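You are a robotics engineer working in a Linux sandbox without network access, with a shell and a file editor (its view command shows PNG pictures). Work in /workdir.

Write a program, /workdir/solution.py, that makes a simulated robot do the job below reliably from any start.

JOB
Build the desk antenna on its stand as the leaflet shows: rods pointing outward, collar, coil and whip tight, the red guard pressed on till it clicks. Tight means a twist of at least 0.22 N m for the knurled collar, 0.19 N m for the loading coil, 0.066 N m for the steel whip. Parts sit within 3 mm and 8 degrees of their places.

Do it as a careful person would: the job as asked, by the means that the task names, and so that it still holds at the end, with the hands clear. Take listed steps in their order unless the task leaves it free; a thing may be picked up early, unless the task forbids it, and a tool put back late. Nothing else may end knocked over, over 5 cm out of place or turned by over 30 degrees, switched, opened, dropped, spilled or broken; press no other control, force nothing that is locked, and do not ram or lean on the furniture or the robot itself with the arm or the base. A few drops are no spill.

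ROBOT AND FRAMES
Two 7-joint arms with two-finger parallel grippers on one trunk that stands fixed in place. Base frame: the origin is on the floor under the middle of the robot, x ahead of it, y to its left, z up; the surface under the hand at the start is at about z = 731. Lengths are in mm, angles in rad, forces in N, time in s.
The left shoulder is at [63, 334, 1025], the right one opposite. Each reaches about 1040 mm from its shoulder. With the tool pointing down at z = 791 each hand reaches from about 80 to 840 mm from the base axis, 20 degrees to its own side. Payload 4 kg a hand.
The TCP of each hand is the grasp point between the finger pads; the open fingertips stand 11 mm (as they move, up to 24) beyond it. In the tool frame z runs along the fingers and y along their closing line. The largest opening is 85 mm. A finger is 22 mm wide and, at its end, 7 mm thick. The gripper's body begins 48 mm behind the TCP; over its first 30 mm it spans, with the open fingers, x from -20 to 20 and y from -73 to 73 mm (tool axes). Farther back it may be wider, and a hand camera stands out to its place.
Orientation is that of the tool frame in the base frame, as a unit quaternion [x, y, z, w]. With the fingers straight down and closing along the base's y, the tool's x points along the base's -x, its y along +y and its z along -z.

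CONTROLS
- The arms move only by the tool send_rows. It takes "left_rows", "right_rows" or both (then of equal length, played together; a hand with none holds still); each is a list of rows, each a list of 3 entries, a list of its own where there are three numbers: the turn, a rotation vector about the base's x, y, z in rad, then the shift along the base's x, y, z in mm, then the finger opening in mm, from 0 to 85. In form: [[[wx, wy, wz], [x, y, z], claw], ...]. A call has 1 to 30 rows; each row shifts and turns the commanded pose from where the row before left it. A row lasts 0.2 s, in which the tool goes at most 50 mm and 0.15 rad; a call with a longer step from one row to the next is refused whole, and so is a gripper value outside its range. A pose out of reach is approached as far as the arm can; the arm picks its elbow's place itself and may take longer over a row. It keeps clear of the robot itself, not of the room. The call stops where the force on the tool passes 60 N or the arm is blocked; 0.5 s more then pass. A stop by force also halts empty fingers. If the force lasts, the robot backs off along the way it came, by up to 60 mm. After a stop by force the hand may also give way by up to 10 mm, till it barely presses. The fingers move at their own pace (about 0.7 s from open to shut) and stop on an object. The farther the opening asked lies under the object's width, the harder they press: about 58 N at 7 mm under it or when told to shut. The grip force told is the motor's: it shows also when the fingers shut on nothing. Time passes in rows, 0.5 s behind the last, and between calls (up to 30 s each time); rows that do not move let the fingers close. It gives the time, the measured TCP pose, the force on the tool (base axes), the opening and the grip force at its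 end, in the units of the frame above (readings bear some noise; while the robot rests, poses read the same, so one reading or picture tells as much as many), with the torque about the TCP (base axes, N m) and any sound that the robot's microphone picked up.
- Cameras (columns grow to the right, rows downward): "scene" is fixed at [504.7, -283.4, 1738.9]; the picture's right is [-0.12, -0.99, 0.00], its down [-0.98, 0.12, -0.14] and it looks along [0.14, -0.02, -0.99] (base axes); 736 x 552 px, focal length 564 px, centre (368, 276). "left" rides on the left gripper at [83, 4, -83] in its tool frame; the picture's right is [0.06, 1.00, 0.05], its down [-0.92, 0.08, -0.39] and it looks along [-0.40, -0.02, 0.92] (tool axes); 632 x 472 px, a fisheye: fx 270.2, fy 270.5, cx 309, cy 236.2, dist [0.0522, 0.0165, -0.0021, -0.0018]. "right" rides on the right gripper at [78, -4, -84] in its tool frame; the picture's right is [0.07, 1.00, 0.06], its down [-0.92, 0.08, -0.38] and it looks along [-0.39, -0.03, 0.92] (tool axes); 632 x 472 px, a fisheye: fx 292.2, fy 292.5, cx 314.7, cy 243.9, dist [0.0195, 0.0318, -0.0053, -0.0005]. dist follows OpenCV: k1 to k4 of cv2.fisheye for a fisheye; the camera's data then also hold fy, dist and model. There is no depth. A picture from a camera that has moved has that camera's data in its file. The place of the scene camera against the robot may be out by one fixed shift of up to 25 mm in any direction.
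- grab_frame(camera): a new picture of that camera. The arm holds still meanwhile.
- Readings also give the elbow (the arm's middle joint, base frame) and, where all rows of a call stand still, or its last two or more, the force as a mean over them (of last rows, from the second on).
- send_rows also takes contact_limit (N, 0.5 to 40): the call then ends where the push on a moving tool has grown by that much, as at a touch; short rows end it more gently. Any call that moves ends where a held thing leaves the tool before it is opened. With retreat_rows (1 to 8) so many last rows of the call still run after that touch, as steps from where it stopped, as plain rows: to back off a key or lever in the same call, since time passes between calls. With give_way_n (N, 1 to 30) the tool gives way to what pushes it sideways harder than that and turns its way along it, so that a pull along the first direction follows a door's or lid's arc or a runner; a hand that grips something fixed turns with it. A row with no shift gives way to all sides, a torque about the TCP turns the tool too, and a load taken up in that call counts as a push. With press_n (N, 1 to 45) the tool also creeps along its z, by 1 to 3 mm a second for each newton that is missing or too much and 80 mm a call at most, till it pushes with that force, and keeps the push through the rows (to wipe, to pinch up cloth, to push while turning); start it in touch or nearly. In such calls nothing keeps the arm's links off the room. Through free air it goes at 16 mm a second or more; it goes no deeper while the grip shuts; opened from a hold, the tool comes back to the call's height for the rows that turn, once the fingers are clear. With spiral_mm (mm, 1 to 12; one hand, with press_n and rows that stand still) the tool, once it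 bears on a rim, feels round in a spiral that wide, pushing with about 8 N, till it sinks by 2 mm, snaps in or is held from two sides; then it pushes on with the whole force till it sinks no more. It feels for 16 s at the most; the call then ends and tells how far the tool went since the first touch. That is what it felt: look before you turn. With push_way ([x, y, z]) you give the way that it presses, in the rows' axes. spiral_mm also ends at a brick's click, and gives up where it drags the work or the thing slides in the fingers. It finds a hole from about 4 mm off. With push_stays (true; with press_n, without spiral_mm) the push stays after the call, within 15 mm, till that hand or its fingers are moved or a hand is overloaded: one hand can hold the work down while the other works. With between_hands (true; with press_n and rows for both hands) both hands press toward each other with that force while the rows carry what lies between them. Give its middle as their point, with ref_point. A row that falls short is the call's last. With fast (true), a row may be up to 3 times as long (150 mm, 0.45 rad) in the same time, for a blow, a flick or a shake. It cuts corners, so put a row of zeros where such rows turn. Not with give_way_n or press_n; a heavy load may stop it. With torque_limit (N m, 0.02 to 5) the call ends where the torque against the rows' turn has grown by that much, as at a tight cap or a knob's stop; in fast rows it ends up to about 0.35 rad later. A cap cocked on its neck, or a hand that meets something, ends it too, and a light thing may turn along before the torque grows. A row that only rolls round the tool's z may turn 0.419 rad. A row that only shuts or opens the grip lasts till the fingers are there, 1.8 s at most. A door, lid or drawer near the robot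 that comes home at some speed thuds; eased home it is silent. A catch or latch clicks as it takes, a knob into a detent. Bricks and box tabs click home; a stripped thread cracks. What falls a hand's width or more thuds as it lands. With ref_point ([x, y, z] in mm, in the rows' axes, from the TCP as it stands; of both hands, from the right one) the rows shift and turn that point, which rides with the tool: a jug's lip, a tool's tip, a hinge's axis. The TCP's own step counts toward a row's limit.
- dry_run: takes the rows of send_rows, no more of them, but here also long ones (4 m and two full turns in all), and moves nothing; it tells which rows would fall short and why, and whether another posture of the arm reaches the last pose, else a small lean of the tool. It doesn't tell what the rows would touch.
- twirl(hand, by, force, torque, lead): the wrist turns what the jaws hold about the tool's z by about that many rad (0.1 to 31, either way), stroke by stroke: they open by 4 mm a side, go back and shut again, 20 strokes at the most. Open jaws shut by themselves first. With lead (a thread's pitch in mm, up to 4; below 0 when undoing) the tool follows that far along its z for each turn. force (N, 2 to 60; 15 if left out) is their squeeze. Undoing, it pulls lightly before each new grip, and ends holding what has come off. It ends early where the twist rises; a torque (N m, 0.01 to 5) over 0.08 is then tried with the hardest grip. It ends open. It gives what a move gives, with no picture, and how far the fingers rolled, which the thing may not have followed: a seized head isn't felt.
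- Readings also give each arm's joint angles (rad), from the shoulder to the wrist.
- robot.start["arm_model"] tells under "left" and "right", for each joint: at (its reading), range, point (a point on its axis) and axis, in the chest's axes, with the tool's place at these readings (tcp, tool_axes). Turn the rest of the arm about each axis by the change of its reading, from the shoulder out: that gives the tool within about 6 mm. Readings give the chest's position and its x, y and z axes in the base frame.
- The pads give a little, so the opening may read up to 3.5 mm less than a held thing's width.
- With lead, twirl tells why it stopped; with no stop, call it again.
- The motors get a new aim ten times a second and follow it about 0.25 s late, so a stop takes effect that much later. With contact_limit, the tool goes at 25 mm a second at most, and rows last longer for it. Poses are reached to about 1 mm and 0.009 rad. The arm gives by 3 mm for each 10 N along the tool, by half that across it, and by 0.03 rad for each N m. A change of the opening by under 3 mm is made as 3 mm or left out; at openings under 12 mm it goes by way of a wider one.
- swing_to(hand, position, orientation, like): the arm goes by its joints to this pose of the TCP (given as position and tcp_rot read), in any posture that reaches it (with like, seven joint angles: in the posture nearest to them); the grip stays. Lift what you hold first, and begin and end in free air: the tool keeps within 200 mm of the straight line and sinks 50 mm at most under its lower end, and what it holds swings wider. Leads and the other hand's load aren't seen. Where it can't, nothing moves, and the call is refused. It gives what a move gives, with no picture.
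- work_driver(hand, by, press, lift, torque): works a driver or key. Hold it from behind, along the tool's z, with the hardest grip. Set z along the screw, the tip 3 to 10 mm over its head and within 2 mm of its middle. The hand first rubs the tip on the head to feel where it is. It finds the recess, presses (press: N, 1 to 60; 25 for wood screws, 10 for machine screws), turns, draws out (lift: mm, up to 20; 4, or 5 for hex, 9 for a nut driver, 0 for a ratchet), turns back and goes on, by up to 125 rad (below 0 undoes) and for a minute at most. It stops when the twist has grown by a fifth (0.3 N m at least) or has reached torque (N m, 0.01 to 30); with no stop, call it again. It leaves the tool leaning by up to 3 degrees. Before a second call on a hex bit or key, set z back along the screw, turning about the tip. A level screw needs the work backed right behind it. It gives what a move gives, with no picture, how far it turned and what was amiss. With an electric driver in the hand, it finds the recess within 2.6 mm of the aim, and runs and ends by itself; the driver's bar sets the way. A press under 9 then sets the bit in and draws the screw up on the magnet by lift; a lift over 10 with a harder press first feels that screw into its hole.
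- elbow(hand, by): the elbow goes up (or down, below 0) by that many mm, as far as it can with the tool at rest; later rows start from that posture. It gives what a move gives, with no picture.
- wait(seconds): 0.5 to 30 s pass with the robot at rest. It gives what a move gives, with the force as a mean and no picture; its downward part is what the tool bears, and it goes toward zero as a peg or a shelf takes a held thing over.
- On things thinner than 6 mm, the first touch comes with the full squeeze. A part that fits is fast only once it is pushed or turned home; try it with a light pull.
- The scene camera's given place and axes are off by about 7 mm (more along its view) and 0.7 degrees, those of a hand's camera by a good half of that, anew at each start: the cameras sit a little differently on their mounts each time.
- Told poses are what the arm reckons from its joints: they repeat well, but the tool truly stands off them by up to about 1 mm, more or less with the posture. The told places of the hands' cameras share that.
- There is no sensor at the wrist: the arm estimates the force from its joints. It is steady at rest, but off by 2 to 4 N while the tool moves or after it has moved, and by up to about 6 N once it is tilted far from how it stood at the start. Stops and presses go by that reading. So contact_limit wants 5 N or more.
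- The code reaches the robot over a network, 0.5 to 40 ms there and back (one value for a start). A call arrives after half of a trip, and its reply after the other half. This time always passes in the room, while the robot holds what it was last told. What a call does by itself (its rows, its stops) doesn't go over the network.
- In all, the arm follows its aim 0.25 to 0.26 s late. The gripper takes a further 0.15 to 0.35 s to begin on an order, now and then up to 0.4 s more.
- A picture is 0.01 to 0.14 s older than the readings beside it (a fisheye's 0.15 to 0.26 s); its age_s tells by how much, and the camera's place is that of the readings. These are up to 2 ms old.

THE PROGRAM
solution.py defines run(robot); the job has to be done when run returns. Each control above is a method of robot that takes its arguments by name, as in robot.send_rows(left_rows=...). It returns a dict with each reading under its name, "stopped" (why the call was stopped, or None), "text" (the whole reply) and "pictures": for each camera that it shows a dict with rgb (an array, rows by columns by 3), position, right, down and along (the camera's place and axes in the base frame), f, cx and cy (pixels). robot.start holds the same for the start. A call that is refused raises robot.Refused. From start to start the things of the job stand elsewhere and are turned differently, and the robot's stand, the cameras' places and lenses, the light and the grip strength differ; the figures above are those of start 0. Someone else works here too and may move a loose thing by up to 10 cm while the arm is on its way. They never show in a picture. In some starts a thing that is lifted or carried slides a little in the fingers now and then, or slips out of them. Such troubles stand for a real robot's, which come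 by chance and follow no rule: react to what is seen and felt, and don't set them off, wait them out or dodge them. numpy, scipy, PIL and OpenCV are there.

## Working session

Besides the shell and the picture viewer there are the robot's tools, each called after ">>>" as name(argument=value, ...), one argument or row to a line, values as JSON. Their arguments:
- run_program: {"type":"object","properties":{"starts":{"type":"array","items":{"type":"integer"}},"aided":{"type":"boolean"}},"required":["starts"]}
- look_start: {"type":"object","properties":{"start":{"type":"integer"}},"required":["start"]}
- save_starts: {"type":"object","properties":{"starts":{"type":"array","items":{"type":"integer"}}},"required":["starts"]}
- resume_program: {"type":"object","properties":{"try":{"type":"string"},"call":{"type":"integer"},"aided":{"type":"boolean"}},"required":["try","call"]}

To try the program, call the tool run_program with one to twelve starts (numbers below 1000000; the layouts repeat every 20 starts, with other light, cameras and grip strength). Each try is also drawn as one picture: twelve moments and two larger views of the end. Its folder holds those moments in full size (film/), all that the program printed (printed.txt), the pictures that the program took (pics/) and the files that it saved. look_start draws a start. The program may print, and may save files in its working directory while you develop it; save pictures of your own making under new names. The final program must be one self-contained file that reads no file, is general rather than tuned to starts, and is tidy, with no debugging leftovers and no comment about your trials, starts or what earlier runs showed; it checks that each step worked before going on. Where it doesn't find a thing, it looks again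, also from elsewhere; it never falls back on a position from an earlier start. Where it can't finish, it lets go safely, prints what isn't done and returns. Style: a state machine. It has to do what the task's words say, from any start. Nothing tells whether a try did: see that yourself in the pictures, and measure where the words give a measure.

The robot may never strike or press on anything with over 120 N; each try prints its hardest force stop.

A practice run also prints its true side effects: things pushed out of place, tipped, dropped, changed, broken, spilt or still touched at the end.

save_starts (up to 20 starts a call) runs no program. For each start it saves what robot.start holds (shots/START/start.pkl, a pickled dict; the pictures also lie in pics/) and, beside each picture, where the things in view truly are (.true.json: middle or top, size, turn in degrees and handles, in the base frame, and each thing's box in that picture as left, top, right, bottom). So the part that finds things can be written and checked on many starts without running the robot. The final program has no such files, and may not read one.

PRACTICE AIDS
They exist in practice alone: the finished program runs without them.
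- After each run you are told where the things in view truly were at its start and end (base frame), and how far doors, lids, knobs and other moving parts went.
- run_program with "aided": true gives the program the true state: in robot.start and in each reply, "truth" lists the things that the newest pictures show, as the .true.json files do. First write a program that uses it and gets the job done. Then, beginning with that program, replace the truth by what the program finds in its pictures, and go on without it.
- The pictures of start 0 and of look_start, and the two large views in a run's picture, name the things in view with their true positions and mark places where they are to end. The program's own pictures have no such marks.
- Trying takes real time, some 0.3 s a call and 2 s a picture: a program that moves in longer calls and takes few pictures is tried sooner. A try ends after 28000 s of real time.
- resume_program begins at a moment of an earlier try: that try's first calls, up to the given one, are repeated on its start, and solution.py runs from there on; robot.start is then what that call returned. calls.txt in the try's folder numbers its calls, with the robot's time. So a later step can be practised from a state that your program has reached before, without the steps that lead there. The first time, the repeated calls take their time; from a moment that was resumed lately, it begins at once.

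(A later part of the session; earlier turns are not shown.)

>>> run_program(
  starts=[180,182,184,185,188,191,193,195,196,197,198,199],
)

```text
start 180: the program ran to its end; ended at 1353 s after 759 calls; force stops 0; side effects: none; picture: runs/042_start180/film.png
truly, at the start (base frame, mm): antenna stand middle [607.0, -20.0, 817.0], turned 160.0 degrees; copper sleeve middle [654.0, -210.0, 759.0], turned 145.0 degrees; cross hub middle [564.0, -226.0, 741.0], turned -71.0 degrees; radial rod middle [721.0, -549.0, 746.0], turned 38.0 degrees; radial rod middle [801.0, -219.0, 745.0], turned 40.0 degrees; radial rod middle [568.0, -477.0, 745.0], turned -113.0 degrees; radial rod middle [840.0, -332.0, 745.0], turned -11.0 degrees; clamp disc middle [585.0, -338.0, 739.0], turned -58.0 degrees; insulator middle [680.0, -300.0, 741.0], turned -42.0 degrees; knurled collar middle [593.0, -138.0, 739.0], turned 111.0 degrees; loading coil middle [800.0, -422.0, 745.0], turned 120.0 degrees; steel whip middle [850.0, -550.0, 786.0], turned 113.0 degrees; tip guard middle [499.0, -486.0, 739.0], turned 145.0 degrees; training pack middle [647.0, 110.0, 773.0], turned -73.0 degrees; power supply middle [565.0, 244.0, 748.0], turned -55.0 degrees; training pack middle [690.0, 123.0, 773.0], turned -73.0 degrees
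truly, at the end (base frame, mm): antenna stand middle [606.0, -17.0, 817.0], turned 160.0 degrees; copper sleeve middle [605.0, -17.0, 782.0], turned 169.0 degrees; cross hub middle [606.0, -18.0, 821.0], turned 70.0 degrees; radial rod middle [673.0, -42.0, 830.0], turned -20.0 degrees; radial rod middle [630.0, 49.0, 830.0], turned 71.0 degrees; radial rod middle [582.0, -85.0, 830.0], turned -110.0 degrees; radial rod middle [539.0, 6.0, 830.0], turned 160.0 degrees; clamp disc middle [606.0, -18.0, 851.0], turned -34.0 degrees; insulator middle [606.0, -18.0, 883.0], turned -19.0 degrees; knurled collar middle [605.0, -17.0, 866.0], turned -157.0 degrees; loading coil middle [605.0, -17.0, 919.0], turned -142.0 degrees; steel whip middle [605.0, -17.0, 987.0], turned 78.0 degrees; tip guard middle [605.0, -17.0, 1034.0], turned 133.0 degrees; radial holder middle [745.0, -501.0, 741.0], turned -75.0 degrees; power supply middle [565.0, 244.0, 748.0], turned -55.0 degrees; capacitor middle [676.0, 260.0, 750.0], turned -46.0 degrees
sleeve: in place
hub: in place
rod: in place
rod: in place
rod: in place
rod: in place
disc: in place
collar: twisted with 0.87 +- 0.11 N m
collar: in place
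insulator: in place
coil: twisted with 0.48 +- 0.08 N m
coil: in place
whip: twisted with 0.30 +- 0.07 N m
whip: in place
guard: in place
The antenna is built.

start 182: the program ran to its end; ended at 1629 s after 1063 calls; force stops 0; side effects: none; picture: runs/042_start182/film.png
truly, at the start (base frame, mm): antenna stand middle [497.0, -319.0, 806.0], turned 178.0 degrees; copper sleeve middle [466.0, -523.0, 755.0], turned 121.0 degrees; cross hub middle [782.0, -212.0, 739.0], turned -100.0 degrees; radial rod middle [604.0, -500.0, 742.0], turned -171.0 degrees; radial rod middle [743.0, -574.0, 742.0], turned -87.0 degrees; radial rod middle [650.0, -596.0, 742.0], turned 46.0 degrees; radial rod middle [744.0, -337.0, 742.0], turned -139.0 degrees; clamp disc middle [449.0, -93.0, 737.0], turned -161.0 degrees; insulator middle [777.0, -31.0, 739.0], turned -16.0 degrees; knurled collar middle [554.0, -122.0, 737.0], turned -38.0 degrees; loading coil middle [483.0, -189.0, 742.0], turned 50.0 degrees; steel whip middle [812.0, -543.0, 779.0], turned 62.0 degrees; tip guard middle [698.0, -533.0, 737.0], turned 86.0 degrees; radial holder middle [524.0, -556.0, 739.0], turned -93.0 degrees; training pack middle [597.0, 91.0, 773.0], turned -112.0 degrees; training pack middle [640.0, 74.0, 773.0], turned -112.0 degrees
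truly, at the end (base frame, mm): antenna stand middle [496.0, -315.0, 806.0], turned -180.0 degrees; copper sleeve middle [496.0, -315.0, 775.0], turned 167.0 degrees; cross hub middle [496.0, -315.0, 810.0], turned -1.0 degrees; radial rod middle [497.0, -252.0, 818.0], turned 88.0 degrees; radial rod middle [559.0, -316.0, 818.0], turned -1.0 degrees; radial rod middle [495.0, -377.0, 817.0], turned -91.0 degrees; radial rod middle [432.0, -313.0, 818.0], turned 178.0 degrees; clamp disc middle [496.0, -316.0, 836.0], turned 32.0 degrees; insulator middle [496.0, -316.0, 865.0], turned -15.0 degrees; knurled collar middle [496.0, -315.0, 850.0], turned 70.0 degrees; loading coil middle [495.0, -315.0, 897.0], turned -116.0 degrees; steel whip middle [495.0, -315.0, 957.0], turned -135.0 degrees; tip guard middle [495.0, -316.0, 999.0], turned 85.0 degrees; radial holder middle [524.0, -556.0, 739.0], turned -93.0 degrees; cooling fan middle [602.0, 299.0, 750.0], turned -124.0 degrees; power supply middle [469.0, 228.0, 748.0], turned -85.0 degrees
sleeve: in place
hub: in place
rod: in place
rod: in place
rod: in place
rod: in place
disc: in place
collar: twisted with 0.60 +- 0.07 N m
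collar: in place
insulator: in place
coil: twisted with 0.57 +- 0.08 N m
coil: in place
whip: twisted with 0.38 +- 0.08 N m
whip: in place
guard, check: the part does not show in its place
guard, pick: the hand met something on its way down
guard, pick: the hand met something on its way down
guard, choose: no way to take hold of the guard
guard, pick: the guard is no longer where it was
guard: in place
The antenna is built.

start 184: the program ran to its end; ended at 1763 s after 1119 calls; force stops 0; side effects: none; picture: runs/042_start184/film.png
truly, at the start (base frame, mm): antenna stand middle [740.0, -297.0, 811.0], turned 104.0 degrees; copper sleeve middle [641.0, -142.0, 756.0], turned 176.0 degrees; cross hub middle [485.0, -155.0, 738.0], turned -79.0 degrees; radial rod middle [589.0, -302.0, 742.0], turned 107.0 degrees; radial rod middle [702.0, -219.0, 742.0], turned -168.0 degrees; radial rod middle [399.0, -432.0, 742.0], turned -154.0 degrees; radial rod middle [467.0, -331.0, 742.0], turned 106.0 degrees; clamp disc middle [759.0, -83.0, 736.0], turned -117.0 degrees; insulator middle [852.0, -408.0, 738.0], turned -72.0 degrees; knurled collar middle [550.0, -182.0, 736.0], turned -36.0 degrees; loading coil middle [645.0, 35.0, 742.0], turned 161.0 degrees; steel whip middle [707.0, -605.0, 782.0], turned -87.0 degrees; tip guard middle [762.0, -443.0, 736.0], turned 123.0 degrees; training pack middle [560.0, 117.0, 774.0], turned -73.0 degrees; training pack middle [607.0, 131.0, 774.0], turned -73.0 degrees; radial holder middle [659.0, -492.0, 739.0], turned -123.0 degrees
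truly, at the end (base frame, mm): antenna stand middle [730.0, -302.0, 811.0], turned 94.0 degrees; copper sleeve middle [730.0, -302.0, 778.0], turned 14.0 degrees; cross hub middle [730.0, -302.0, 816.0], turned -87.0 degrees; radial rod middle [727.0, -234.0, 824.0], turned 93.0 degrees; radial rod middle [661.0, -306.0, 824.0], turned -178.0 degrees; radial rod middle [733.0, -371.0, 824.0], turned -87.0 degrees; radial rod middle [798.0, -300.0, 824.0], turned 2.0 degrees; clamp disc middle [730.0, -302.0, 844.0], turned -69.0 degrees; insulator middle [729.0, -302.0, 875.0], turned -179.0 degrees; knurled collar middle [730.0, -302.0, 858.0], turned -78.0 degrees; loading coil middle [730.0, -302.0, 910.0], turned -161.0 degrees; steel whip middle [730.0, -302.0, 975.0], turned 159.0 degrees; tip guard middle [730.0, -302.0, 1021.0], turned 106.0 degrees; radial holder middle [659.0, -492.0, 739.0], turned -123.0 degrees; whip holder middle [707.0, -605.0, 738.0], turned -86.0 degrees; power supply middle [522.0, 263.0, 746.0], turned -59.0 degrees
sleeve: in place
hub: in place
rod: in place
rod: in place
rod: in place
rod: in place
disc: in place
collar, carry: the part slipped out of the fingers
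collar, set_down: the part slipped out of the fingers
collar: twisted with 0.88 +- 0.11 N m
collar: in place
insulator: in place
coil, carry: the part slipped out of the fingers
coil: twisted with 0.64 +- 0.11 N m
coil: in place
whip: twisted with 0.82 +- 0.11 N m
whip: in place
guard: in place
The antenna is built.

start 185: the program ran to its end; ended at 1274 s after 744 calls; force stops 0; side effects: none; picture: runs/042_start185/film.png
truly, at the start (base frame, mm): antenna stand middle [674.0, -459.0, 816.0], turned -34.0 degrees; copper sleeve middle [537.0, -391.0, 765.0], turned -16.0 degrees; cross hub middle [674.0, -252.0, 749.0], turned 88.0 degrees; radial rod middle [549.0, -236.0, 752.0], turned 7.0 degrees; radial rod middle [459.0, -458.0, 752.0], turned -131.0 degrees; radial rod middle [673.0, -712.0, 752.0], turned 175.0 degrees; radial rod middle [335.0, -704.0, 752.0], turned -134.0 degrees; clamp disc middle [417.0, -140.0, 747.0], turned 98.0 degrees; insulator middle [743.0, -157.0, 749.0], turned 169.0 degrees; knurled collar middle [536.0, -162.0, 747.0], turned 165.0 degrees; loading coil middle [738.0, -336.0, 752.0], turned -85.0 degrees; steel whip middle [741.0, -593.0, 789.0], turned -31.0 degrees; tip guard middle [528.0, -324.0, 747.0], turned 82.0 degrees; training pack middle [594.0, -39.0, 784.0], turned -75.0 degrees; training pack middle [640.0, -27.0, 784.0], turned -75.0 degrees; radial holder middle [506.0, -628.0, 749.0], turned -83.0 degrees
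truly, at the end (base frame, mm): antenna stand middle [670.0, -455.0, 816.0], turned -32.0 degrees; copper sleeve middle [670.0, -455.0, 785.0], turned 146.0 degrees; cross hub middle [670.0, -455.0, 820.0], turned 56.0 degrees; radial rod middle [634.0, -507.0, 828.0], turned -124.0 degrees; radial rod middle [617.0, -420.0, 827.0], turned 146.0 degrees; radial rod middle [722.0, -490.0, 827.0], turned -34.0 degrees; radial rod middle [705.0, -403.0, 827.0], turned 56.0 degrees; clamp disc middle [670.0, -454.0, 846.0], turned -102.0 degrees; insulator middle [670.0, -455.0, 874.0], turned 58.0 degrees; knurled collar middle [670.0, -454.0, 859.0], turned -53.0 degrees; loading coil middle [670.0, -454.0, 907.0], turned -20.0 degrees; steel whip middle [670.0, -454.0, 967.0], turned -179.0 degrees; tip guard middle [670.0, -454.0, 1009.0], turned 122.0 degrees; radial holder middle [506.0, -628.0, 749.0], turned -83.0 degrees; whip holder middle [741.0, -593.0, 749.0], turned -68.0 degrees; cooling fan middle [644.0, 207.0, 760.0], turned -121.0 degrees
sleeve: in place
hub, pick: the hub is no longer where it was
hub: in place
rod: in place
rod: in place
rod: in place
rod: in place
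disc: in place
collar: twisted with 0.69 +- 0.08 N m
collar: in place
insulator: in place
coil: twisted with 0.51 +- 0.08 N m
coil: in place
whip: twisted with 0.38 +- 0.08 N m
whip: in place
guard: in place
The antenna is built.

start 188: the program ran to its end; ended at 1341 s after 810 calls; force stops 0; side effects: none; picture: runs/042_start188/film.png
truly, at the start (base frame, mm): antenna stand middle [710.0, -550.0, 817.0], turned -93.0 degrees; copper sleeve middle [662.0, -346.0, 766.0], turned -50.0 degrees; cross hub middle [695.0, -183.0, 751.0], turned 132.0 degrees; radial rod middle [516.0, -692.0, 754.0], turned -110.0 degrees; radial rod middle [578.0, -453.0, 754.0], turned -90.0 degrees; radial rod middle [354.0, -603.0, 754.0], turned -137.0 degrees; radial rod middle [449.0, -383.0, 754.0], turned -119.0 degrees; clamp disc middle [495.0, -216.0, 749.0], turned -109.0 degrees; insulator middle [576.0, -363.0, 751.0], turned 5.0 degrees; knurled collar middle [530.0, -153.0, 749.0], turned -155.0 degrees; loading coil middle [511.0, -387.0, 754.0], turned 90.0 degrees; steel whip middle [689.0, -729.0, 791.0], turned -61.0 degrees; tip guard middle [685.0, -427.0, 749.0], turned -84.0 degrees; radial holder middle [468.0, -634.0, 751.0], turned -94.0 degrees; whip holder middle [689.0, -729.0, 751.0], turned -87.0 degrees; power supply middle [536.0, 155.0, 760.0], turned -91.0 degrees
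truly, at the end (base frame, mm): antenna stand middle [620.0, -426.0, 817.0], turned -96.0 degrees; copper sleeve middle [621.0, -426.0, 787.0], turned -37.0 degrees; cross hub middle [620.0, -426.0, 821.0], turned 174.0 degrees; radial rod middle [612.0, -488.0, 828.0], turned -97.0 degrees; radial rod middle [681.0, -433.0, 828.0], turned -7.0 degrees; radial rod middle [628.0, -365.0, 828.0], turned 82.0 degrees; radial rod middle [559.0, -419.0, 829.0], turned 173.0 degrees; clamp disc middle [620.0, -425.0, 847.0], turned 113.0 degrees; insulator middle [620.0, -427.0, 875.0], turned -154.0 degrees; knurled collar middle [620.0, -426.0, 860.0], turned 66.0 degrees; loading coil middle [620.0, -426.0, 907.0], turned 91.0 degrees; steel whip middle [621.0, -426.0, 966.0], turned 81.0 degrees; tip guard middle [621.0, -426.0, 1007.0], turned 108.0 degrees; radial holder middle [468.0, -634.0, 751.0], turned -94.0 degrees; whip holder middle [689.0, -729.0, 751.0], turned -87.0 degrees; power supply middle [536.0, 155.0, 760.0], turned -91.0 degrees
sleeve: in place
hub: in place
rod: in place
rod: in place
rod: in place
rod: in place
disc: in place
collar: twisted with 0.58 +- 0.07 N m
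collar: in place
insulator: in place
coil: twisted with 0.60 +- 0.08 N m
coil: in place
whip: twisted with 0.35 +- 0.08 N m
whip: in place
guard: in place
The antenna is built.

start 191: the program ran to its end; ended at 1365 s after 840 calls; force stops 0; side effects: none; picture: runs/042_start191/film.png
truly, at the start (base frame, mm): antenna stand middle [679.0, -483.0, 827.0], turned 177.0 degrees; copper sleeve middle [494.0, -519.0, 769.0], turned -102.0 degrees; cross hub middle [624.0, -173.0, 751.0], turned -154.0 degrees; radial rod middle [498.0, -281.0, 755.0], turned 76.0 degrees; radial rod middle [343.0, -717.0, 755.0], turned -92.0 degrees; radial rod middle [299.0, -566.0, 755.0], turned 176.0 degrees; radial rod middle [651.0, -686.0, 755.0], turned -115.0 degrees; clamp disc middle [682.0, -308.0, 748.0], turned -73.0 degrees; insulator middle [573.0, -297.0, 751.0], turned 156.0 degrees; knurled collar middle [722.0, -379.0, 748.0], turned -34.0 degrees; loading coil middle [603.0, -385.0, 755.0], turned -2.0 degrees; steel whip middle [576.0, -754.0, 797.0], turned -151.0 degrees; tip guard middle [728.0, -655.0, 748.0], turned 2.0 degrees; training pack middle [628.0, -14.0, 782.0], turned -111.0 degrees; training pack middle [669.0, -29.0, 782.0], turned -111.0 degrees; radial holder middle [515.0, -693.0, 751.0], turned -161.0 degrees
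truly, at the end (base frame, mm): antenna stand middle [632.0, -427.0, 827.0], turned 175.0 degrees; copper sleeve middle [632.0, -428.0, 792.0], turned -76.0 degrees; cross hub middle [632.0, -428.0, 832.0], turned -7.0 degrees; radial rod middle [622.0, -499.0, 841.0], turned -97.0 degrees; radial rod middle [641.0, -357.0, 840.0], turned 83.0 degrees; radial rod middle [561.0, -418.0, 840.0], turned 171.0 degrees; radial rod middle [702.0, -437.0, 840.0], turned -7.0 degrees; clamp disc middle [631.0, -428.0, 862.0], turned -129.0 degrees; insulator middle [631.0, -428.0, 894.0], turned -39.0 degrees; knurled collar middle [632.0, -427.0, 877.0], turned 20.0 degrees; loading coil middle [632.0, -427.0, 931.0], turned 126.0 degrees; steel whip middle [632.0, -427.0, 999.0], turned -34.0 degrees; tip guard middle [632.0, -427.0, 1047.0], turned 40.0 degrees; radial holder middle [515.0, -693.0, 751.0], turned -161.0 degrees; whip holder middle [576.0, -754.0, 751.0], turned -84.0 degrees
sleeve: in place
hub: in place
rod: in place
rod: in place
rod: in place
rod: in place
disc: in place
collar: twisted with 0.72 +- 0.11 N m
collar: in place
insulator: in place
coil: twisted with 0.80 +- 0.11 N m
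coil: in place
whip: twisted with 0.32 +- 0.07 N m
whip: in place
guard, carry: the part slipped out of the fingers
guard: in place
The antenna is built.

start 193: the program ran to its end; ended at 1227 s after 771 calls; force stops 0; side effects: none; picture: runs/042_start193/film.png
truly, at the start (base frame, mm): antenna stand middle [482.0, -269.0, 815.0], turned 68.0 degrees; copper sleeve middle [626.0, -388.0, 762.0], turned 159.0 degrees; cross hub middle [687.0, -527.0, 746.0], turned -47.0 degrees; radial rod middle [466.0, -545.0, 750.0], turned 163.0 degrees; radial rod middle [507.0, -460.0, 750.0], turned 96.0 degrees; radial rod middle [497.0, -620.0, 750.0], turned -7.0 degrees; radial rod middle [520.0, -781.0, 750.0], turned 75.0 degrees; clamp disc middle [706.0, -456.0, 744.0], turned 76.0 degrees; insulator middle [623.0, -220.0, 746.0], turned 39.0 degrees; knurled collar middle [629.0, -159.0, 744.0], turned -158.0 degrees; loading coil middle [761.0, -328.0, 750.0], turned -84.0 degrees; steel whip middle [658.0, -748.0, 787.0], turned -124.0 degrees; tip guard middle [315.0, -497.0, 744.0], turned -65.0 degrees; training pack middle [636.0, -29.0, 780.0], turned -116.0 degrees; training pack middle [677.0, -49.0, 780.0], turned -116.0 degrees; training pack middle [718.0, -69.0, 780.0], turned -116.0 degrees
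truly, at the end (base frame, mm): antenna stand middle [478.0, -268.0, 815.0], turned 70.0 degrees; copper sleeve middle [478.0, -268.0, 783.0], turned 152.0 degrees; cross hub middle [477.0, -268.0, 819.0], turned 67.0 degrees; radial rod middle [418.0, -243.0, 827.0], turned 157.0 degrees; radial rod middle [502.0, -209.0, 826.0], turned 67.0 degrees; radial rod middle [536.0, -293.0, 827.0], turned -23.0 degrees; radial rod middle [452.0, -327.0, 827.0], turned -113.0 degrees; clamp disc middle [477.0, -268.0, 846.0], turned -169.0 degrees; insulator middle [478.0, -267.0, 874.0], turned -108.0 degrees; knurled collar middle [478.0, -268.0, 859.0], turned -23.0 degrees; loading coil middle [478.0, -268.0, 907.0], turned -55.0 degrees; steel whip middle [478.0, -268.0, 969.0], turned 7.0 degrees; tip guard middle [478.0, -268.0, 1012.0], turned -112.0 degrees; radial holder middle [626.0, -632.0, 747.0], turned -156.0 degrees
sleeve: in place
hub: in place
rod: in place
rod: in place
rod, pick: the rod is no longer where it was
rod: in place
rod: in place
disc: in place
collar: twisted with 0.63 +- 0.08 N m
collar: in place
insulator: in place
coil: twisted with 0.62 +- 0.11 N m
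coil: in place
whip: twisted with 0.40 +- 0.08 N m
whip: in place
guard: in place
The antenna is built.

start 195: the program ran to its end; ended at 1488 s after 918 calls; force stops 0; side effects: none; picture: runs/042_start195/film.png
truly, at the start (base frame, mm): antenna stand middle [675.0, -398.0, 823.0], turned -87.0 degrees; copper sleeve middle [695.0, -275.0, 767.0], turned 162.0 degrees; cross hub middle [606.0, -185.0, 749.0], turned 121.0 degrees; radial rod middle [372.0, -367.0, 754.0], turned 156.0 degrees; radial rod middle [570.0, -421.0, 754.0], turned -96.0 degrees; radial rod middle [765.0, -553.0, 754.0], turned 22.0 degrees; radial rod middle [575.0, -507.0, 754.0], turned -172.0 degrees; clamp disc middle [836.0, -408.0, 747.0], turned -91.0 degrees; insulator middle [707.0, -125.0, 749.0], turned 3.0 degrees; knurled collar middle [781.0, -337.0, 747.0], turned -2.0 degrees; loading coil middle [708.0, -222.0, 754.0], turned -143.0 degrees; steel whip middle [783.0, -723.0, 794.0], turned 99.0 degrees; tip guard middle [493.0, -533.0, 747.0], turned -53.0 degrees; radial holder middle [581.0, -652.0, 750.0], turned -67.0 degrees; training pack middle [692.0, 15.0, 785.0], turned -79.0 degrees; capacitor middle [637.0, 79.0, 757.0], turned -46.0 degrees
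truly, at the end (base frame, mm): antenna stand middle [673.0, -396.0, 823.0], turned -88.0 degrees; copper sleeve middle [673.0, -396.0, 790.0], turned -74.0 degrees; cross hub middle [673.0, -396.0, 828.0], turned -89.0 degrees; radial rod middle [604.0, -397.0, 836.0], turned -179.0 degrees; radial rod middle [742.0, -395.0, 836.0], turned 1.0 degrees; radial rod middle [674.0, -465.0, 836.0], turned -90.0 degrees; radial rod middle [672.0, -327.0, 836.0], turned 91.0 degrees; clamp disc middle [673.0, -396.0, 856.0], turned -61.0 degrees; insulator middle [673.0, -396.0, 887.0], turned -164.0 degrees; knurled collar middle [673.0, -396.0, 871.0], turned -80.0 degrees; loading coil middle [673.0, -396.0, 923.0], turned 66.0 degrees; steel whip middle [672.0, -396.0, 989.0], turned 20.0 degrees; tip guard middle [672.0, -396.0, 1035.0], turned 120.0 degrees; radial holder middle [581.0, -652.0, 750.0], turned -67.0 degrees; power supply middle [533.0, 159.0, 757.0], turned -119.0 degrees; whip holder middle [783.0, -723.0, 749.0], turned -111.0 degrees
sleeve: in place
hub: in place
rod, carry: the part slipped out of the fingers
rod: in place
rod: in place
rod: in place
rod: in place
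disc: in place
collar: twisted with 0.84 +- 0.11 N m
collar: in place
insulator: in place
coil: twisted with 0.57 +- 0.11 N m
coil: in place
whip: twisted with 0.32 +- 0.07 N m
whip: in place
guard: in place
The antenna is built.

start 196: the program ran to its end; ended at 1306 s after 780 calls; force stops 0; side effects: none; picture: runs/042_start196/film.png
truly, at the start (base frame, mm): antenna stand middle [616.0, -304.0, 831.0], turned 175.0 degrees; copper sleeve middle [398.0, -403.0, 772.0], turned -170.0 degrees; cross hub middle [434.0, -70.0, 754.0], turned 169.0 degrees; radial rod middle [596.0, -434.0, 758.0], turned 16.0 degrees; radial rod middle [361.0, -459.0, 758.0], turned -179.0 degrees; radial rod middle [594.0, -764.0, 758.0], turned -70.0 degrees; radial rod middle [688.0, -536.0, 758.0], turned 170.0 degrees; clamp disc middle [656.0, -63.0, 752.0], turned 69.0 degrees; insulator middle [652.0, -179.0, 754.0], turned 95.0 degrees; knurled collar middle [479.0, -173.0, 752.0], turned 142.0 degrees; loading coil middle [745.0, -333.0, 758.0], turned 117.0 degrees; steel whip middle [575.0, -635.0, 800.0], turned 104.0 degrees; tip guard middle [421.0, -309.0, 752.0], turned -109.0 degrees; radial holder middle [487.0, -539.0, 755.0], turned -85.0 degrees; training pack middle [597.0, 41.0, 787.0], turned -97.0 degrees; training pack middle [642.0, 35.0, 787.0], turned -97.0 degrees
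truly, at the end (base frame, mm): antenna stand middle [614.0, -302.0, 831.0], turned 175.0 degrees; copper sleeve middle [614.0, -302.0, 796.0], turned 4.0 degrees; cross hub middle [613.0, -302.0, 835.0], turned 175.0 degrees; radial rod middle [684.0, -308.0, 844.0], turned -5.0 degrees; radial rod middle [542.0, -295.0, 844.0], turned 175.0 degrees; radial rod middle [621.0, -231.0, 844.0], turned 84.0 degrees; radial rod middle [606.0, -373.0, 844.0], turned -95.0 degrees; clamp disc middle [614.0, -302.0, 865.0], turned -177.0 degrees; insulator middle [613.0, -302.0, 897.0], turned 4.0 degrees; knurled collar middle [614.0, -302.0, 880.0], turned -22.0 degrees; loading coil middle [614.0, -302.0, 934.0], turned -137.0 degrees; steel whip middle [614.0, -302.0, 1002.0], turned 177.0 degrees; tip guard middle [614.0, -302.0, 1051.0], turned -97.0 degrees; radial holder middle [487.0, -539.0, 755.0], turned -85.0 degrees; whip holder middle [575.0, -635.0, 754.0], turned -118.0 degrees; power supply middle [552.0, 204.0, 761.0], turned -44.0 degrees
sleeve: in place
hub: in place
rod: in place
rod: in place
rod: in place
rod: in place
disc: in place
collar: twisted with 0.83 +- 0.11 N m
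collar: in place
insulator: in place
coil: twisted with 0.78 +- 0.11 N m
coil: in place
whip: twisted with 0.34 +- 0.08 N m
whip: in place
guard: in place
The antenna is built.

start 197: the program ran to its end; ended at 1661 s after 1113 calls; force stops 0; side effects: none; picture: runs/042_start197/film.png
truly, at the start (base frame, mm): antenna stand middle [667.0, -349.0, 822.0], turned 146.0 degrees; copper sleeve middle [530.0, -193.0, 768.0], turned 116.0 degrees; cross hub middle [529.0, -350.0, 752.0], turned -88.0 degrees; radial rod middle [336.0, -323.0, 755.0], turned 160.0 degrees; radial rod middle [436.0, -401.0, 755.0], turned -77.0 degrees; radial rod middle [575.0, -497.0, 748.0], turned 108.0 degrees; radial rod middle [336.0, -625.0, 755.0], turned -132.0 degrees; clamp disc middle [505.0, -112.0, 750.0], turned -38.0 degrees; insulator middle [663.0, -117.0, 752.0], turned -66.0 degrees; knurled collar middle [794.0, -132.0, 750.0], turned 62.0 degrees; loading coil middle [715.0, -198.0, 755.0], turned -177.0 degrees; steel whip middle [594.0, -650.0, 794.0], turned -129.0 degrees; tip guard middle [697.0, -580.0, 750.0], turned 51.0 degrees; radial holder middle [530.0, -589.0, 752.0], turned -159.0 degrees; whip holder middle [594.0, -650.0, 752.0], turned -95.0 degrees; training pack middle [587.0, -33.0, 788.0], turned -32.0 degrees
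truly, at the end (base frame, mm): antenna stand middle [665.0, -344.0, 822.0], turned 147.0 degrees; copper sleeve middle [665.0, -344.0, 790.0], turned -81.0 degrees; cross hub middle [665.0, -343.0, 826.0], turned 57.0 degrees; radial rod middle [719.0, -379.0, 834.0], turned -33.0 degrees; radial rod middle [701.0, -288.0, 834.0], turned 56.0 degrees; radial rod middle [628.0, -397.0, 834.0], turned -124.0 degrees; radial rod middle [610.0, -307.0, 834.0], turned 146.0 degrees; clamp disc middle [665.0, -343.0, 853.0], turned 153.0 degrees; insulator middle [665.0, -343.0, 882.0], turned -77.0 degrees; knurled collar middle [665.0, -344.0, 867.0], turned -159.0 degrees; loading coil middle [665.0, -344.0, 916.0], turned 121.0 degrees; steel whip middle [665.0, -344.0, 979.0], turned -48.0 degrees; tip guard middle [665.0, -344.0, 1023.0], turned 134.0 degrees; radial holder middle [530.0, -589.0, 752.0], turned -159.0 degrees; whip holder middle [594.0, -650.0, 752.0], turned -95.0 degrees; power supply middle [467.0, 222.0, 759.0], turned -63.0 degrees
sleeve: in place
hub: in place
rod: in place
rod, pick: the rod is no longer where it was
rod: in place
rod: in place
rod, carry: the part slipped out of the fingers
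rod: in place
disc: in place
collar: twisted with 0.27 +- 0.03 N m
collar: in place
insulator: in place
coil: twisted with 0.46 +- 0.08 N m
coil: in place
whip, carry: the part slipped out of the fingers
whip: twisted with 0.06 +- 0.02 N m
whip: in place
guard: in place
The antenna is built.

start 198: the program ran to its end; ended at 1414 s after 847 calls; force stops 0; side effects: none; picture: runs/042_start198/film.png
truly, at the start (base frame, mm): antenna stand middle [733.0, -341.0, 828.0], turned -115.0 degrees; copper sleeve middle [443.0, -452.0, 772.0], turned 43.0 degrees; cross hub middle [455.0, -361.0, 754.0], turned 156.0 degrees; radial rod middle [528.0, -705.0, 758.0], turned 179.0 degrees; radial rod middle [577.0, -449.0, 758.0], turned 42.0 degrees; radial rod middle [731.0, -558.0, 758.0], turned 176.0 degrees; radial rod middle [554.0, -563.0, 759.0], turned 51.0 degrees; clamp disc middle [781.0, -189.0, 752.0], turned 141.0 degrees; insulator middle [571.0, -355.0, 754.0], turned -87.0 degrees; knurled collar middle [652.0, -596.0, 752.0], turned 145.0 degrees; loading coil middle [503.0, -65.0, 758.0], turned -154.0 degrees; steel whip middle [728.0, -657.0, 799.0], turned -121.0 degrees; tip guard middle [591.0, -247.0, 752.0], turned -99.0 degrees; radial holder middle [550.0, -578.0, 754.0], turned -56.0 degrees; training pack middle [646.0, -9.0, 791.0], turned -121.0 degrees; power supply middle [577.0, 133.0, 763.0], turned -127.0 degrees
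truly, at the end (base frame, mm): antenna stand middle [725.0, -328.0, 828.0], turned -115.0 degrees; copper sleeve middle [725.0, -328.0, 794.0], turned -165.0 degrees; cross hub middle [724.0, -328.0, 833.0], turned -25.0 degrees; radial rod middle [694.0, -391.0, 841.0], turned -115.0 degrees; radial rod middle [661.0, -300.0, 841.0], turned 155.0 degrees; radial rod middle [753.0, -265.0, 841.0], turned 65.0 degrees; radial rod middle [787.0, -358.0, 841.0], turned -25.0 degrees; clamp disc middle [724.0, -328.0, 862.0], turned -153.0 degrees; insulator middle [724.0, -329.0, 893.0], turned -175.0 degrees; knurled collar middle [725.0, -328.0, 876.0], turned -19.0 degrees; loading coil middle [725.0, -328.0, 928.0], turned -83.0 degrees; steel whip middle [725.0, -328.0, 995.0], turned -56.0 degrees; tip guard middle [725.0, -328.0, 1041.0], turned 143.0 degrees; radial holder middle [550.0, -578.0, 754.0], turned -56.0 degrees; whip holder middle [728.0, -657.0, 754.0], turned -123.0 degrees; leaflet middle [911.0, -555.0, 871.0], turned -99.0 degrees
sleeve: in place
hub: in place
rod: in place
rod: in place
rod: in place
rod: in place
disc, carry: the part slipped out of the fingers
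disc: in place
collar: twisted with 0.79 +- 0.11 N m
collar: in place
insulator: in place
coil: twisted with 0.55 +- 0.08 N m
coil: in place
whip: twisted with 0.34 +- 0.08 N m
whip: in place
guard: in place
The antenna is built.

start 199: the program ran to its end; ended at 1404 s after 858 calls; force stops 0; side effects: none; picture: runs/042_start199/film.png
truly, at the start (base frame, mm): antenna stand middle [701.0, -430.0, 819.0], turned -148.0 degrees; copper sleeve middle [445.0, -571.0, 765.0], turned 126.0 degrees; cross hub middle [473.0, -150.0, 747.0], turned 110.0 degrees; radial rod middle [392.0, -384.0, 751.0], turned -170.0 degrees; radial rod middle [704.0, -225.0, 751.0], turned 72.0 degrees; radial rod middle [587.0, -815.0, 751.0], turned -121.0 degrees; radial rod middle [535.0, -460.0, 751.0], turned 40.0 degrees; clamp disc middle [585.0, -197.0, 745.0], turned -162.0 degrees; insulator middle [600.0, -353.0, 747.0], turned 128.0 degrees; knurled collar middle [807.0, -208.0, 745.0], turned 84.0 degrees; loading coil middle [861.0, -167.0, 751.0], turned 52.0 degrees; steel whip middle [624.0, -585.0, 791.0], turned -87.0 degrees; tip guard middle [632.0, -717.0, 745.0], turned -66.0 degrees; training pack middle [615.0, -1.0, 780.0], turned -111.0 degrees; radial holder middle [545.0, -641.0, 748.0], turned -86.0 degrees; power supply middle [595.0, 111.0, 756.0], turned -117.0 degrees
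truly, at the end (base frame, mm): antenna stand middle [697.0, -427.0, 819.0], turned -148.0 degrees; copper sleeve middle [697.0, -427.0, 787.0], turned -64.0 degrees; cross hub middle [697.0, -427.0, 824.0], turned -58.0 degrees; radial rod middle [732.0, -483.0, 832.0], turned -58.0 degrees; radial rod middle [640.0, -462.0, 832.0], turned -148.0 degrees; radial rod middle [754.0, -391.0, 832.0], turned 32.0 degrees; radial rod middle [661.0, -369.0, 832.0], turned 122.0 degrees; clamp disc middle [697.0, -426.0, 852.0], turned 93.0 degrees; insulator middle [698.0, -427.0, 882.0], turned -9.0 degrees; knurled collar middle [697.0, -427.0, 866.0], turned -147.0 degrees; loading coil middle [697.0, -427.0, 916.0], turned 141.0 degrees; steel whip middle [697.0, -428.0, 980.0], turned 110.0 degrees; tip guard middle [697.0, -428.0, 1026.0], turned -132.0 degrees; radial holder middle [545.0, -641.0, 748.0], turned -86.0 degrees; whip holder middle [624.0, -585.0, 747.0], turned -72.0 degrees
sleeve: in place
hub: in place
rod: in place
rod: in place
rod: in place
rod: in place
disc: in place
collar, carry: the part slipped out of the fingers
collar: twisted with 0.85 +- 0.11 N m
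collar: in place
insulator: in place
coil: twisted with 0.61 +- 0.11 N m
coil: in place
whip: twisted with 0.41 +- 0.08 N m
whip: in place
guard: in place
The antenna is built.
```

```bash
cd /workdir && sed -n 1,140p src/i_job.py
```

```text
# ---------------------------------------------------------------- the job

@dataclass(frozen=True)
class Step:
    """A step of the leaflet. Heights are those of the part's foot over the table, at the nominal size."""
    kind: Kind
    ledges: tuple           # where it may catch on its way down; the first is the top of what takes it
    seat: float
    travel: float = 0.0     # how far above its seat it may stop before it is screwed or pressed
    pitch: float = 0.0
    turns: float = 0.0
    tight: float = 0.0      # the least twist in N m
    slip: float = 7.0       # how far it may slide down in the fingers unseen, and still be told from one that has caught
    reserve: float = 0.0    # more twist for a part that may ease while the later ones are screwed on


STEPS = [
    Step(SLEEVE, (162, 92, 76), 22),
    Step(HUB, (162, 92), 76),
    *[Step(ROD, (94,), 80, slip=4.5)] * 4,
    Step(DISC, (162, 132), 106),
    Step(COLLAR, (162, 132), 120, travel=10.5, pitch=1.5, turns=6.7, tight=0.22, reserve=0.13),
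    Step(INSULATOR, (162,), 134),
    Step(COIL, (162,), 152, travel=7.5, pitch=1.0, turns=5.1, tight=0.19),
    Step(WHIP, (203,), 196, travel=5.0, pitch=0.8, turns=3.6, tight=0.066),
    Step(GUARD, (288,), 278, travel=4.0, slip=1.2),
]
SURVEY = [(430, -720, 0), (450, -400, 0), (450, -60, 0), (640, 0, 23), (640, -270, 23), (640, -530, 23), (620, -780, 23)]
SEEN = 0.22                 # the least match of a thing that is really there
SPARE_TURNS = 6             # how much longer than it should a part is screwed at the most
CLEAR = 20                  # how much the fingers open to swing back round a part
DRAGGED = 15 * DEG          # a turn of the held stand that only a tight part can bring about
TRIES = 10                  # how often one step may go wrong
FAILURES = CannotFinish, ValueError, IndexError, cv2.error      # the last ones where a picture gives nothing to work on

State = Enum('State', 'SURVEY CALIBRATE FIND CHOOSE SHIFT_STAND PICK SET_DOWN CARRY INSERT STEADY SCREW TIGHTEN RELEASE '
                      'PRESS CHECK RECOVER SEARCH WITHDRAW DONE')


class Gauge:
    """Measures a twist. The torque reading has a new error after each move, so it takes many readings."""
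    SCATTER = 0.11          # of one reading, in N m
    DOUBT = 3.3             # by how many standard errors a twist may be overrated

    def __init__(self):
        self.idle, self.loaded = [], []

    def twist(self, count):
        """The mean twist in the last so many readings, and its standard error."""
        return np.mean(self.loaded[-count:]) - np.mean(self.idle), self.SCATTER * math.sqrt(1 / count + 1 / len(self.idle))

    def surest(self):
        """The twist and its error over those last readings that give the highest lower bound."""
        return max(map(self.twist, range(1, len(self.loaded) + 1)), key=lambda pair: pair[0] - self.DOUBT * pair[1])

    def proves(self, least):
        twist, error = self.surest()
        return twist - self.DOUBT * error > least


class Builder:
    """The state machine. Each state is the method of its name, which returns the next state."""

    def __init__(self, robot):
        self.bench = Bench()
        self.arm, self.room = Arm(robot, self.bench, 'right'), Room(self.bench)
        self.helper = Helper(Arm(robot, self.bench, 'left'), self.arm, self.room)
        self.views = []
        self.stand, self.loose, self.mounted = None, [], []
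        self.slide = np.zeros(3)    # how the stand has yet to be slid
        self.at_first = []          # the parts as they lay at the beginning
        self.part = self.plan = None
        self.hold = None            # the tool in the frame of the part, while it is in the hand
        self.looks_held = None      # the part in the tool's frame as the camera has it
        self.mounting = False       # whether the part goes to the stand, or to a better place on the table
        self.target = None
        self.arc = (0.0, 0.0)       # the angles between which the hand swings while it screws
        self.above = 0.0            # how far the part still has to be screwed down
        self.turns, self.gauge = 0.0, Gauge()
        self.unsure = []            # lying parts whose ends have not been told apart yet
        self.put_aside = []
        self.doubtful = []          # mounted rods to be checked again before the disc covers them
        self.shunned = []           # holds that failed in this step
        self.troubles, self.failed, self.furthest = 0, None, 0

    @property
    def step(self):
        return STEPS[min(len(self.mounted), len(STEPS) - 1)]

    @property
    def scale(self):
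        return self.bench.scale

    def run(self, state=State.SURVEY, last=(State.DONE,)):
        while state not in last:
            try:
                state = getattr(self, state.name.lower())()
            except (Trouble, self.arm.robot.Refused) as trouble:
                self.troubles, self.failed = self.troubles + 1, state
                print(f'{self.step.kind.name}, {state.name.lower()}: {trouble}')
                if self.troubles > TRIES:
                    raise CannotFinish(str(trouble))
                if self.part and state is not State.WITHDRAW:
                    state = State.RECOVER

    def give_up(self):
        """Puts down what is in the hand and takes the hand away."""
        for state in [State.RECOVER] * bool(self.part) + [State.WITHDRAW] * bool(self.stand):
            self.troubles = TRIES - 3
            with contextlib.suppress(*FAILURES):
                self.run(state, (State.CHOOSE, State.SEARCH, State.DONE))

    # ------------------------------------------------------------ moving and looking

    def obstacles(self, without):
        return self.room.obstacles(without).met_by(self.arm, arm_surface(self.helper.arm))

    def send_helper_aside(self):
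        try:
            self.helper.leave()
        except NoWay:
            self.withdraw()
            self.helper.leave()

    def travel(self, goal, opening=SHUT):
        """Takes the hand, with what it holds, to a pose."""
        load = NO_LOAD
        if self.hold:
            points = thinned(self.hold.inverse()(self.part.kind.shape.hull * self.scale), 7)
            load = np.column_stack([points, np.full(len(points), 3.0)])
        move(self.arm, goal, opening, self.obstacles(self.hold and self.part), load)

    def look_at(self, point, distance, side=EZ):
        """A picture of a point from about that far off on one side of it."""
        camera, ray = np.array([80.0, 0, -84]), unit(np.array([-0.2, 0, 1]))
        leans = [np.zeros(3), *(angle * DEG * level(way * DEG) for angle in (12, 25, 40) for way in range(0, 360, 45))]
        axes = [hand(spin * DEG, lean) for spin in range(0, 360, 30) for lean in leans]
        tools = [Pose(point - R @ (camera + ray * distance * far), R) for far in (1, 1.3, 1.7, 2.4) for R in axes]
        costs = strain(tools) + [25 * angle_between(-tool.R @ ray, side) ** 2 - 4 * -tool.R[2, 2]
```

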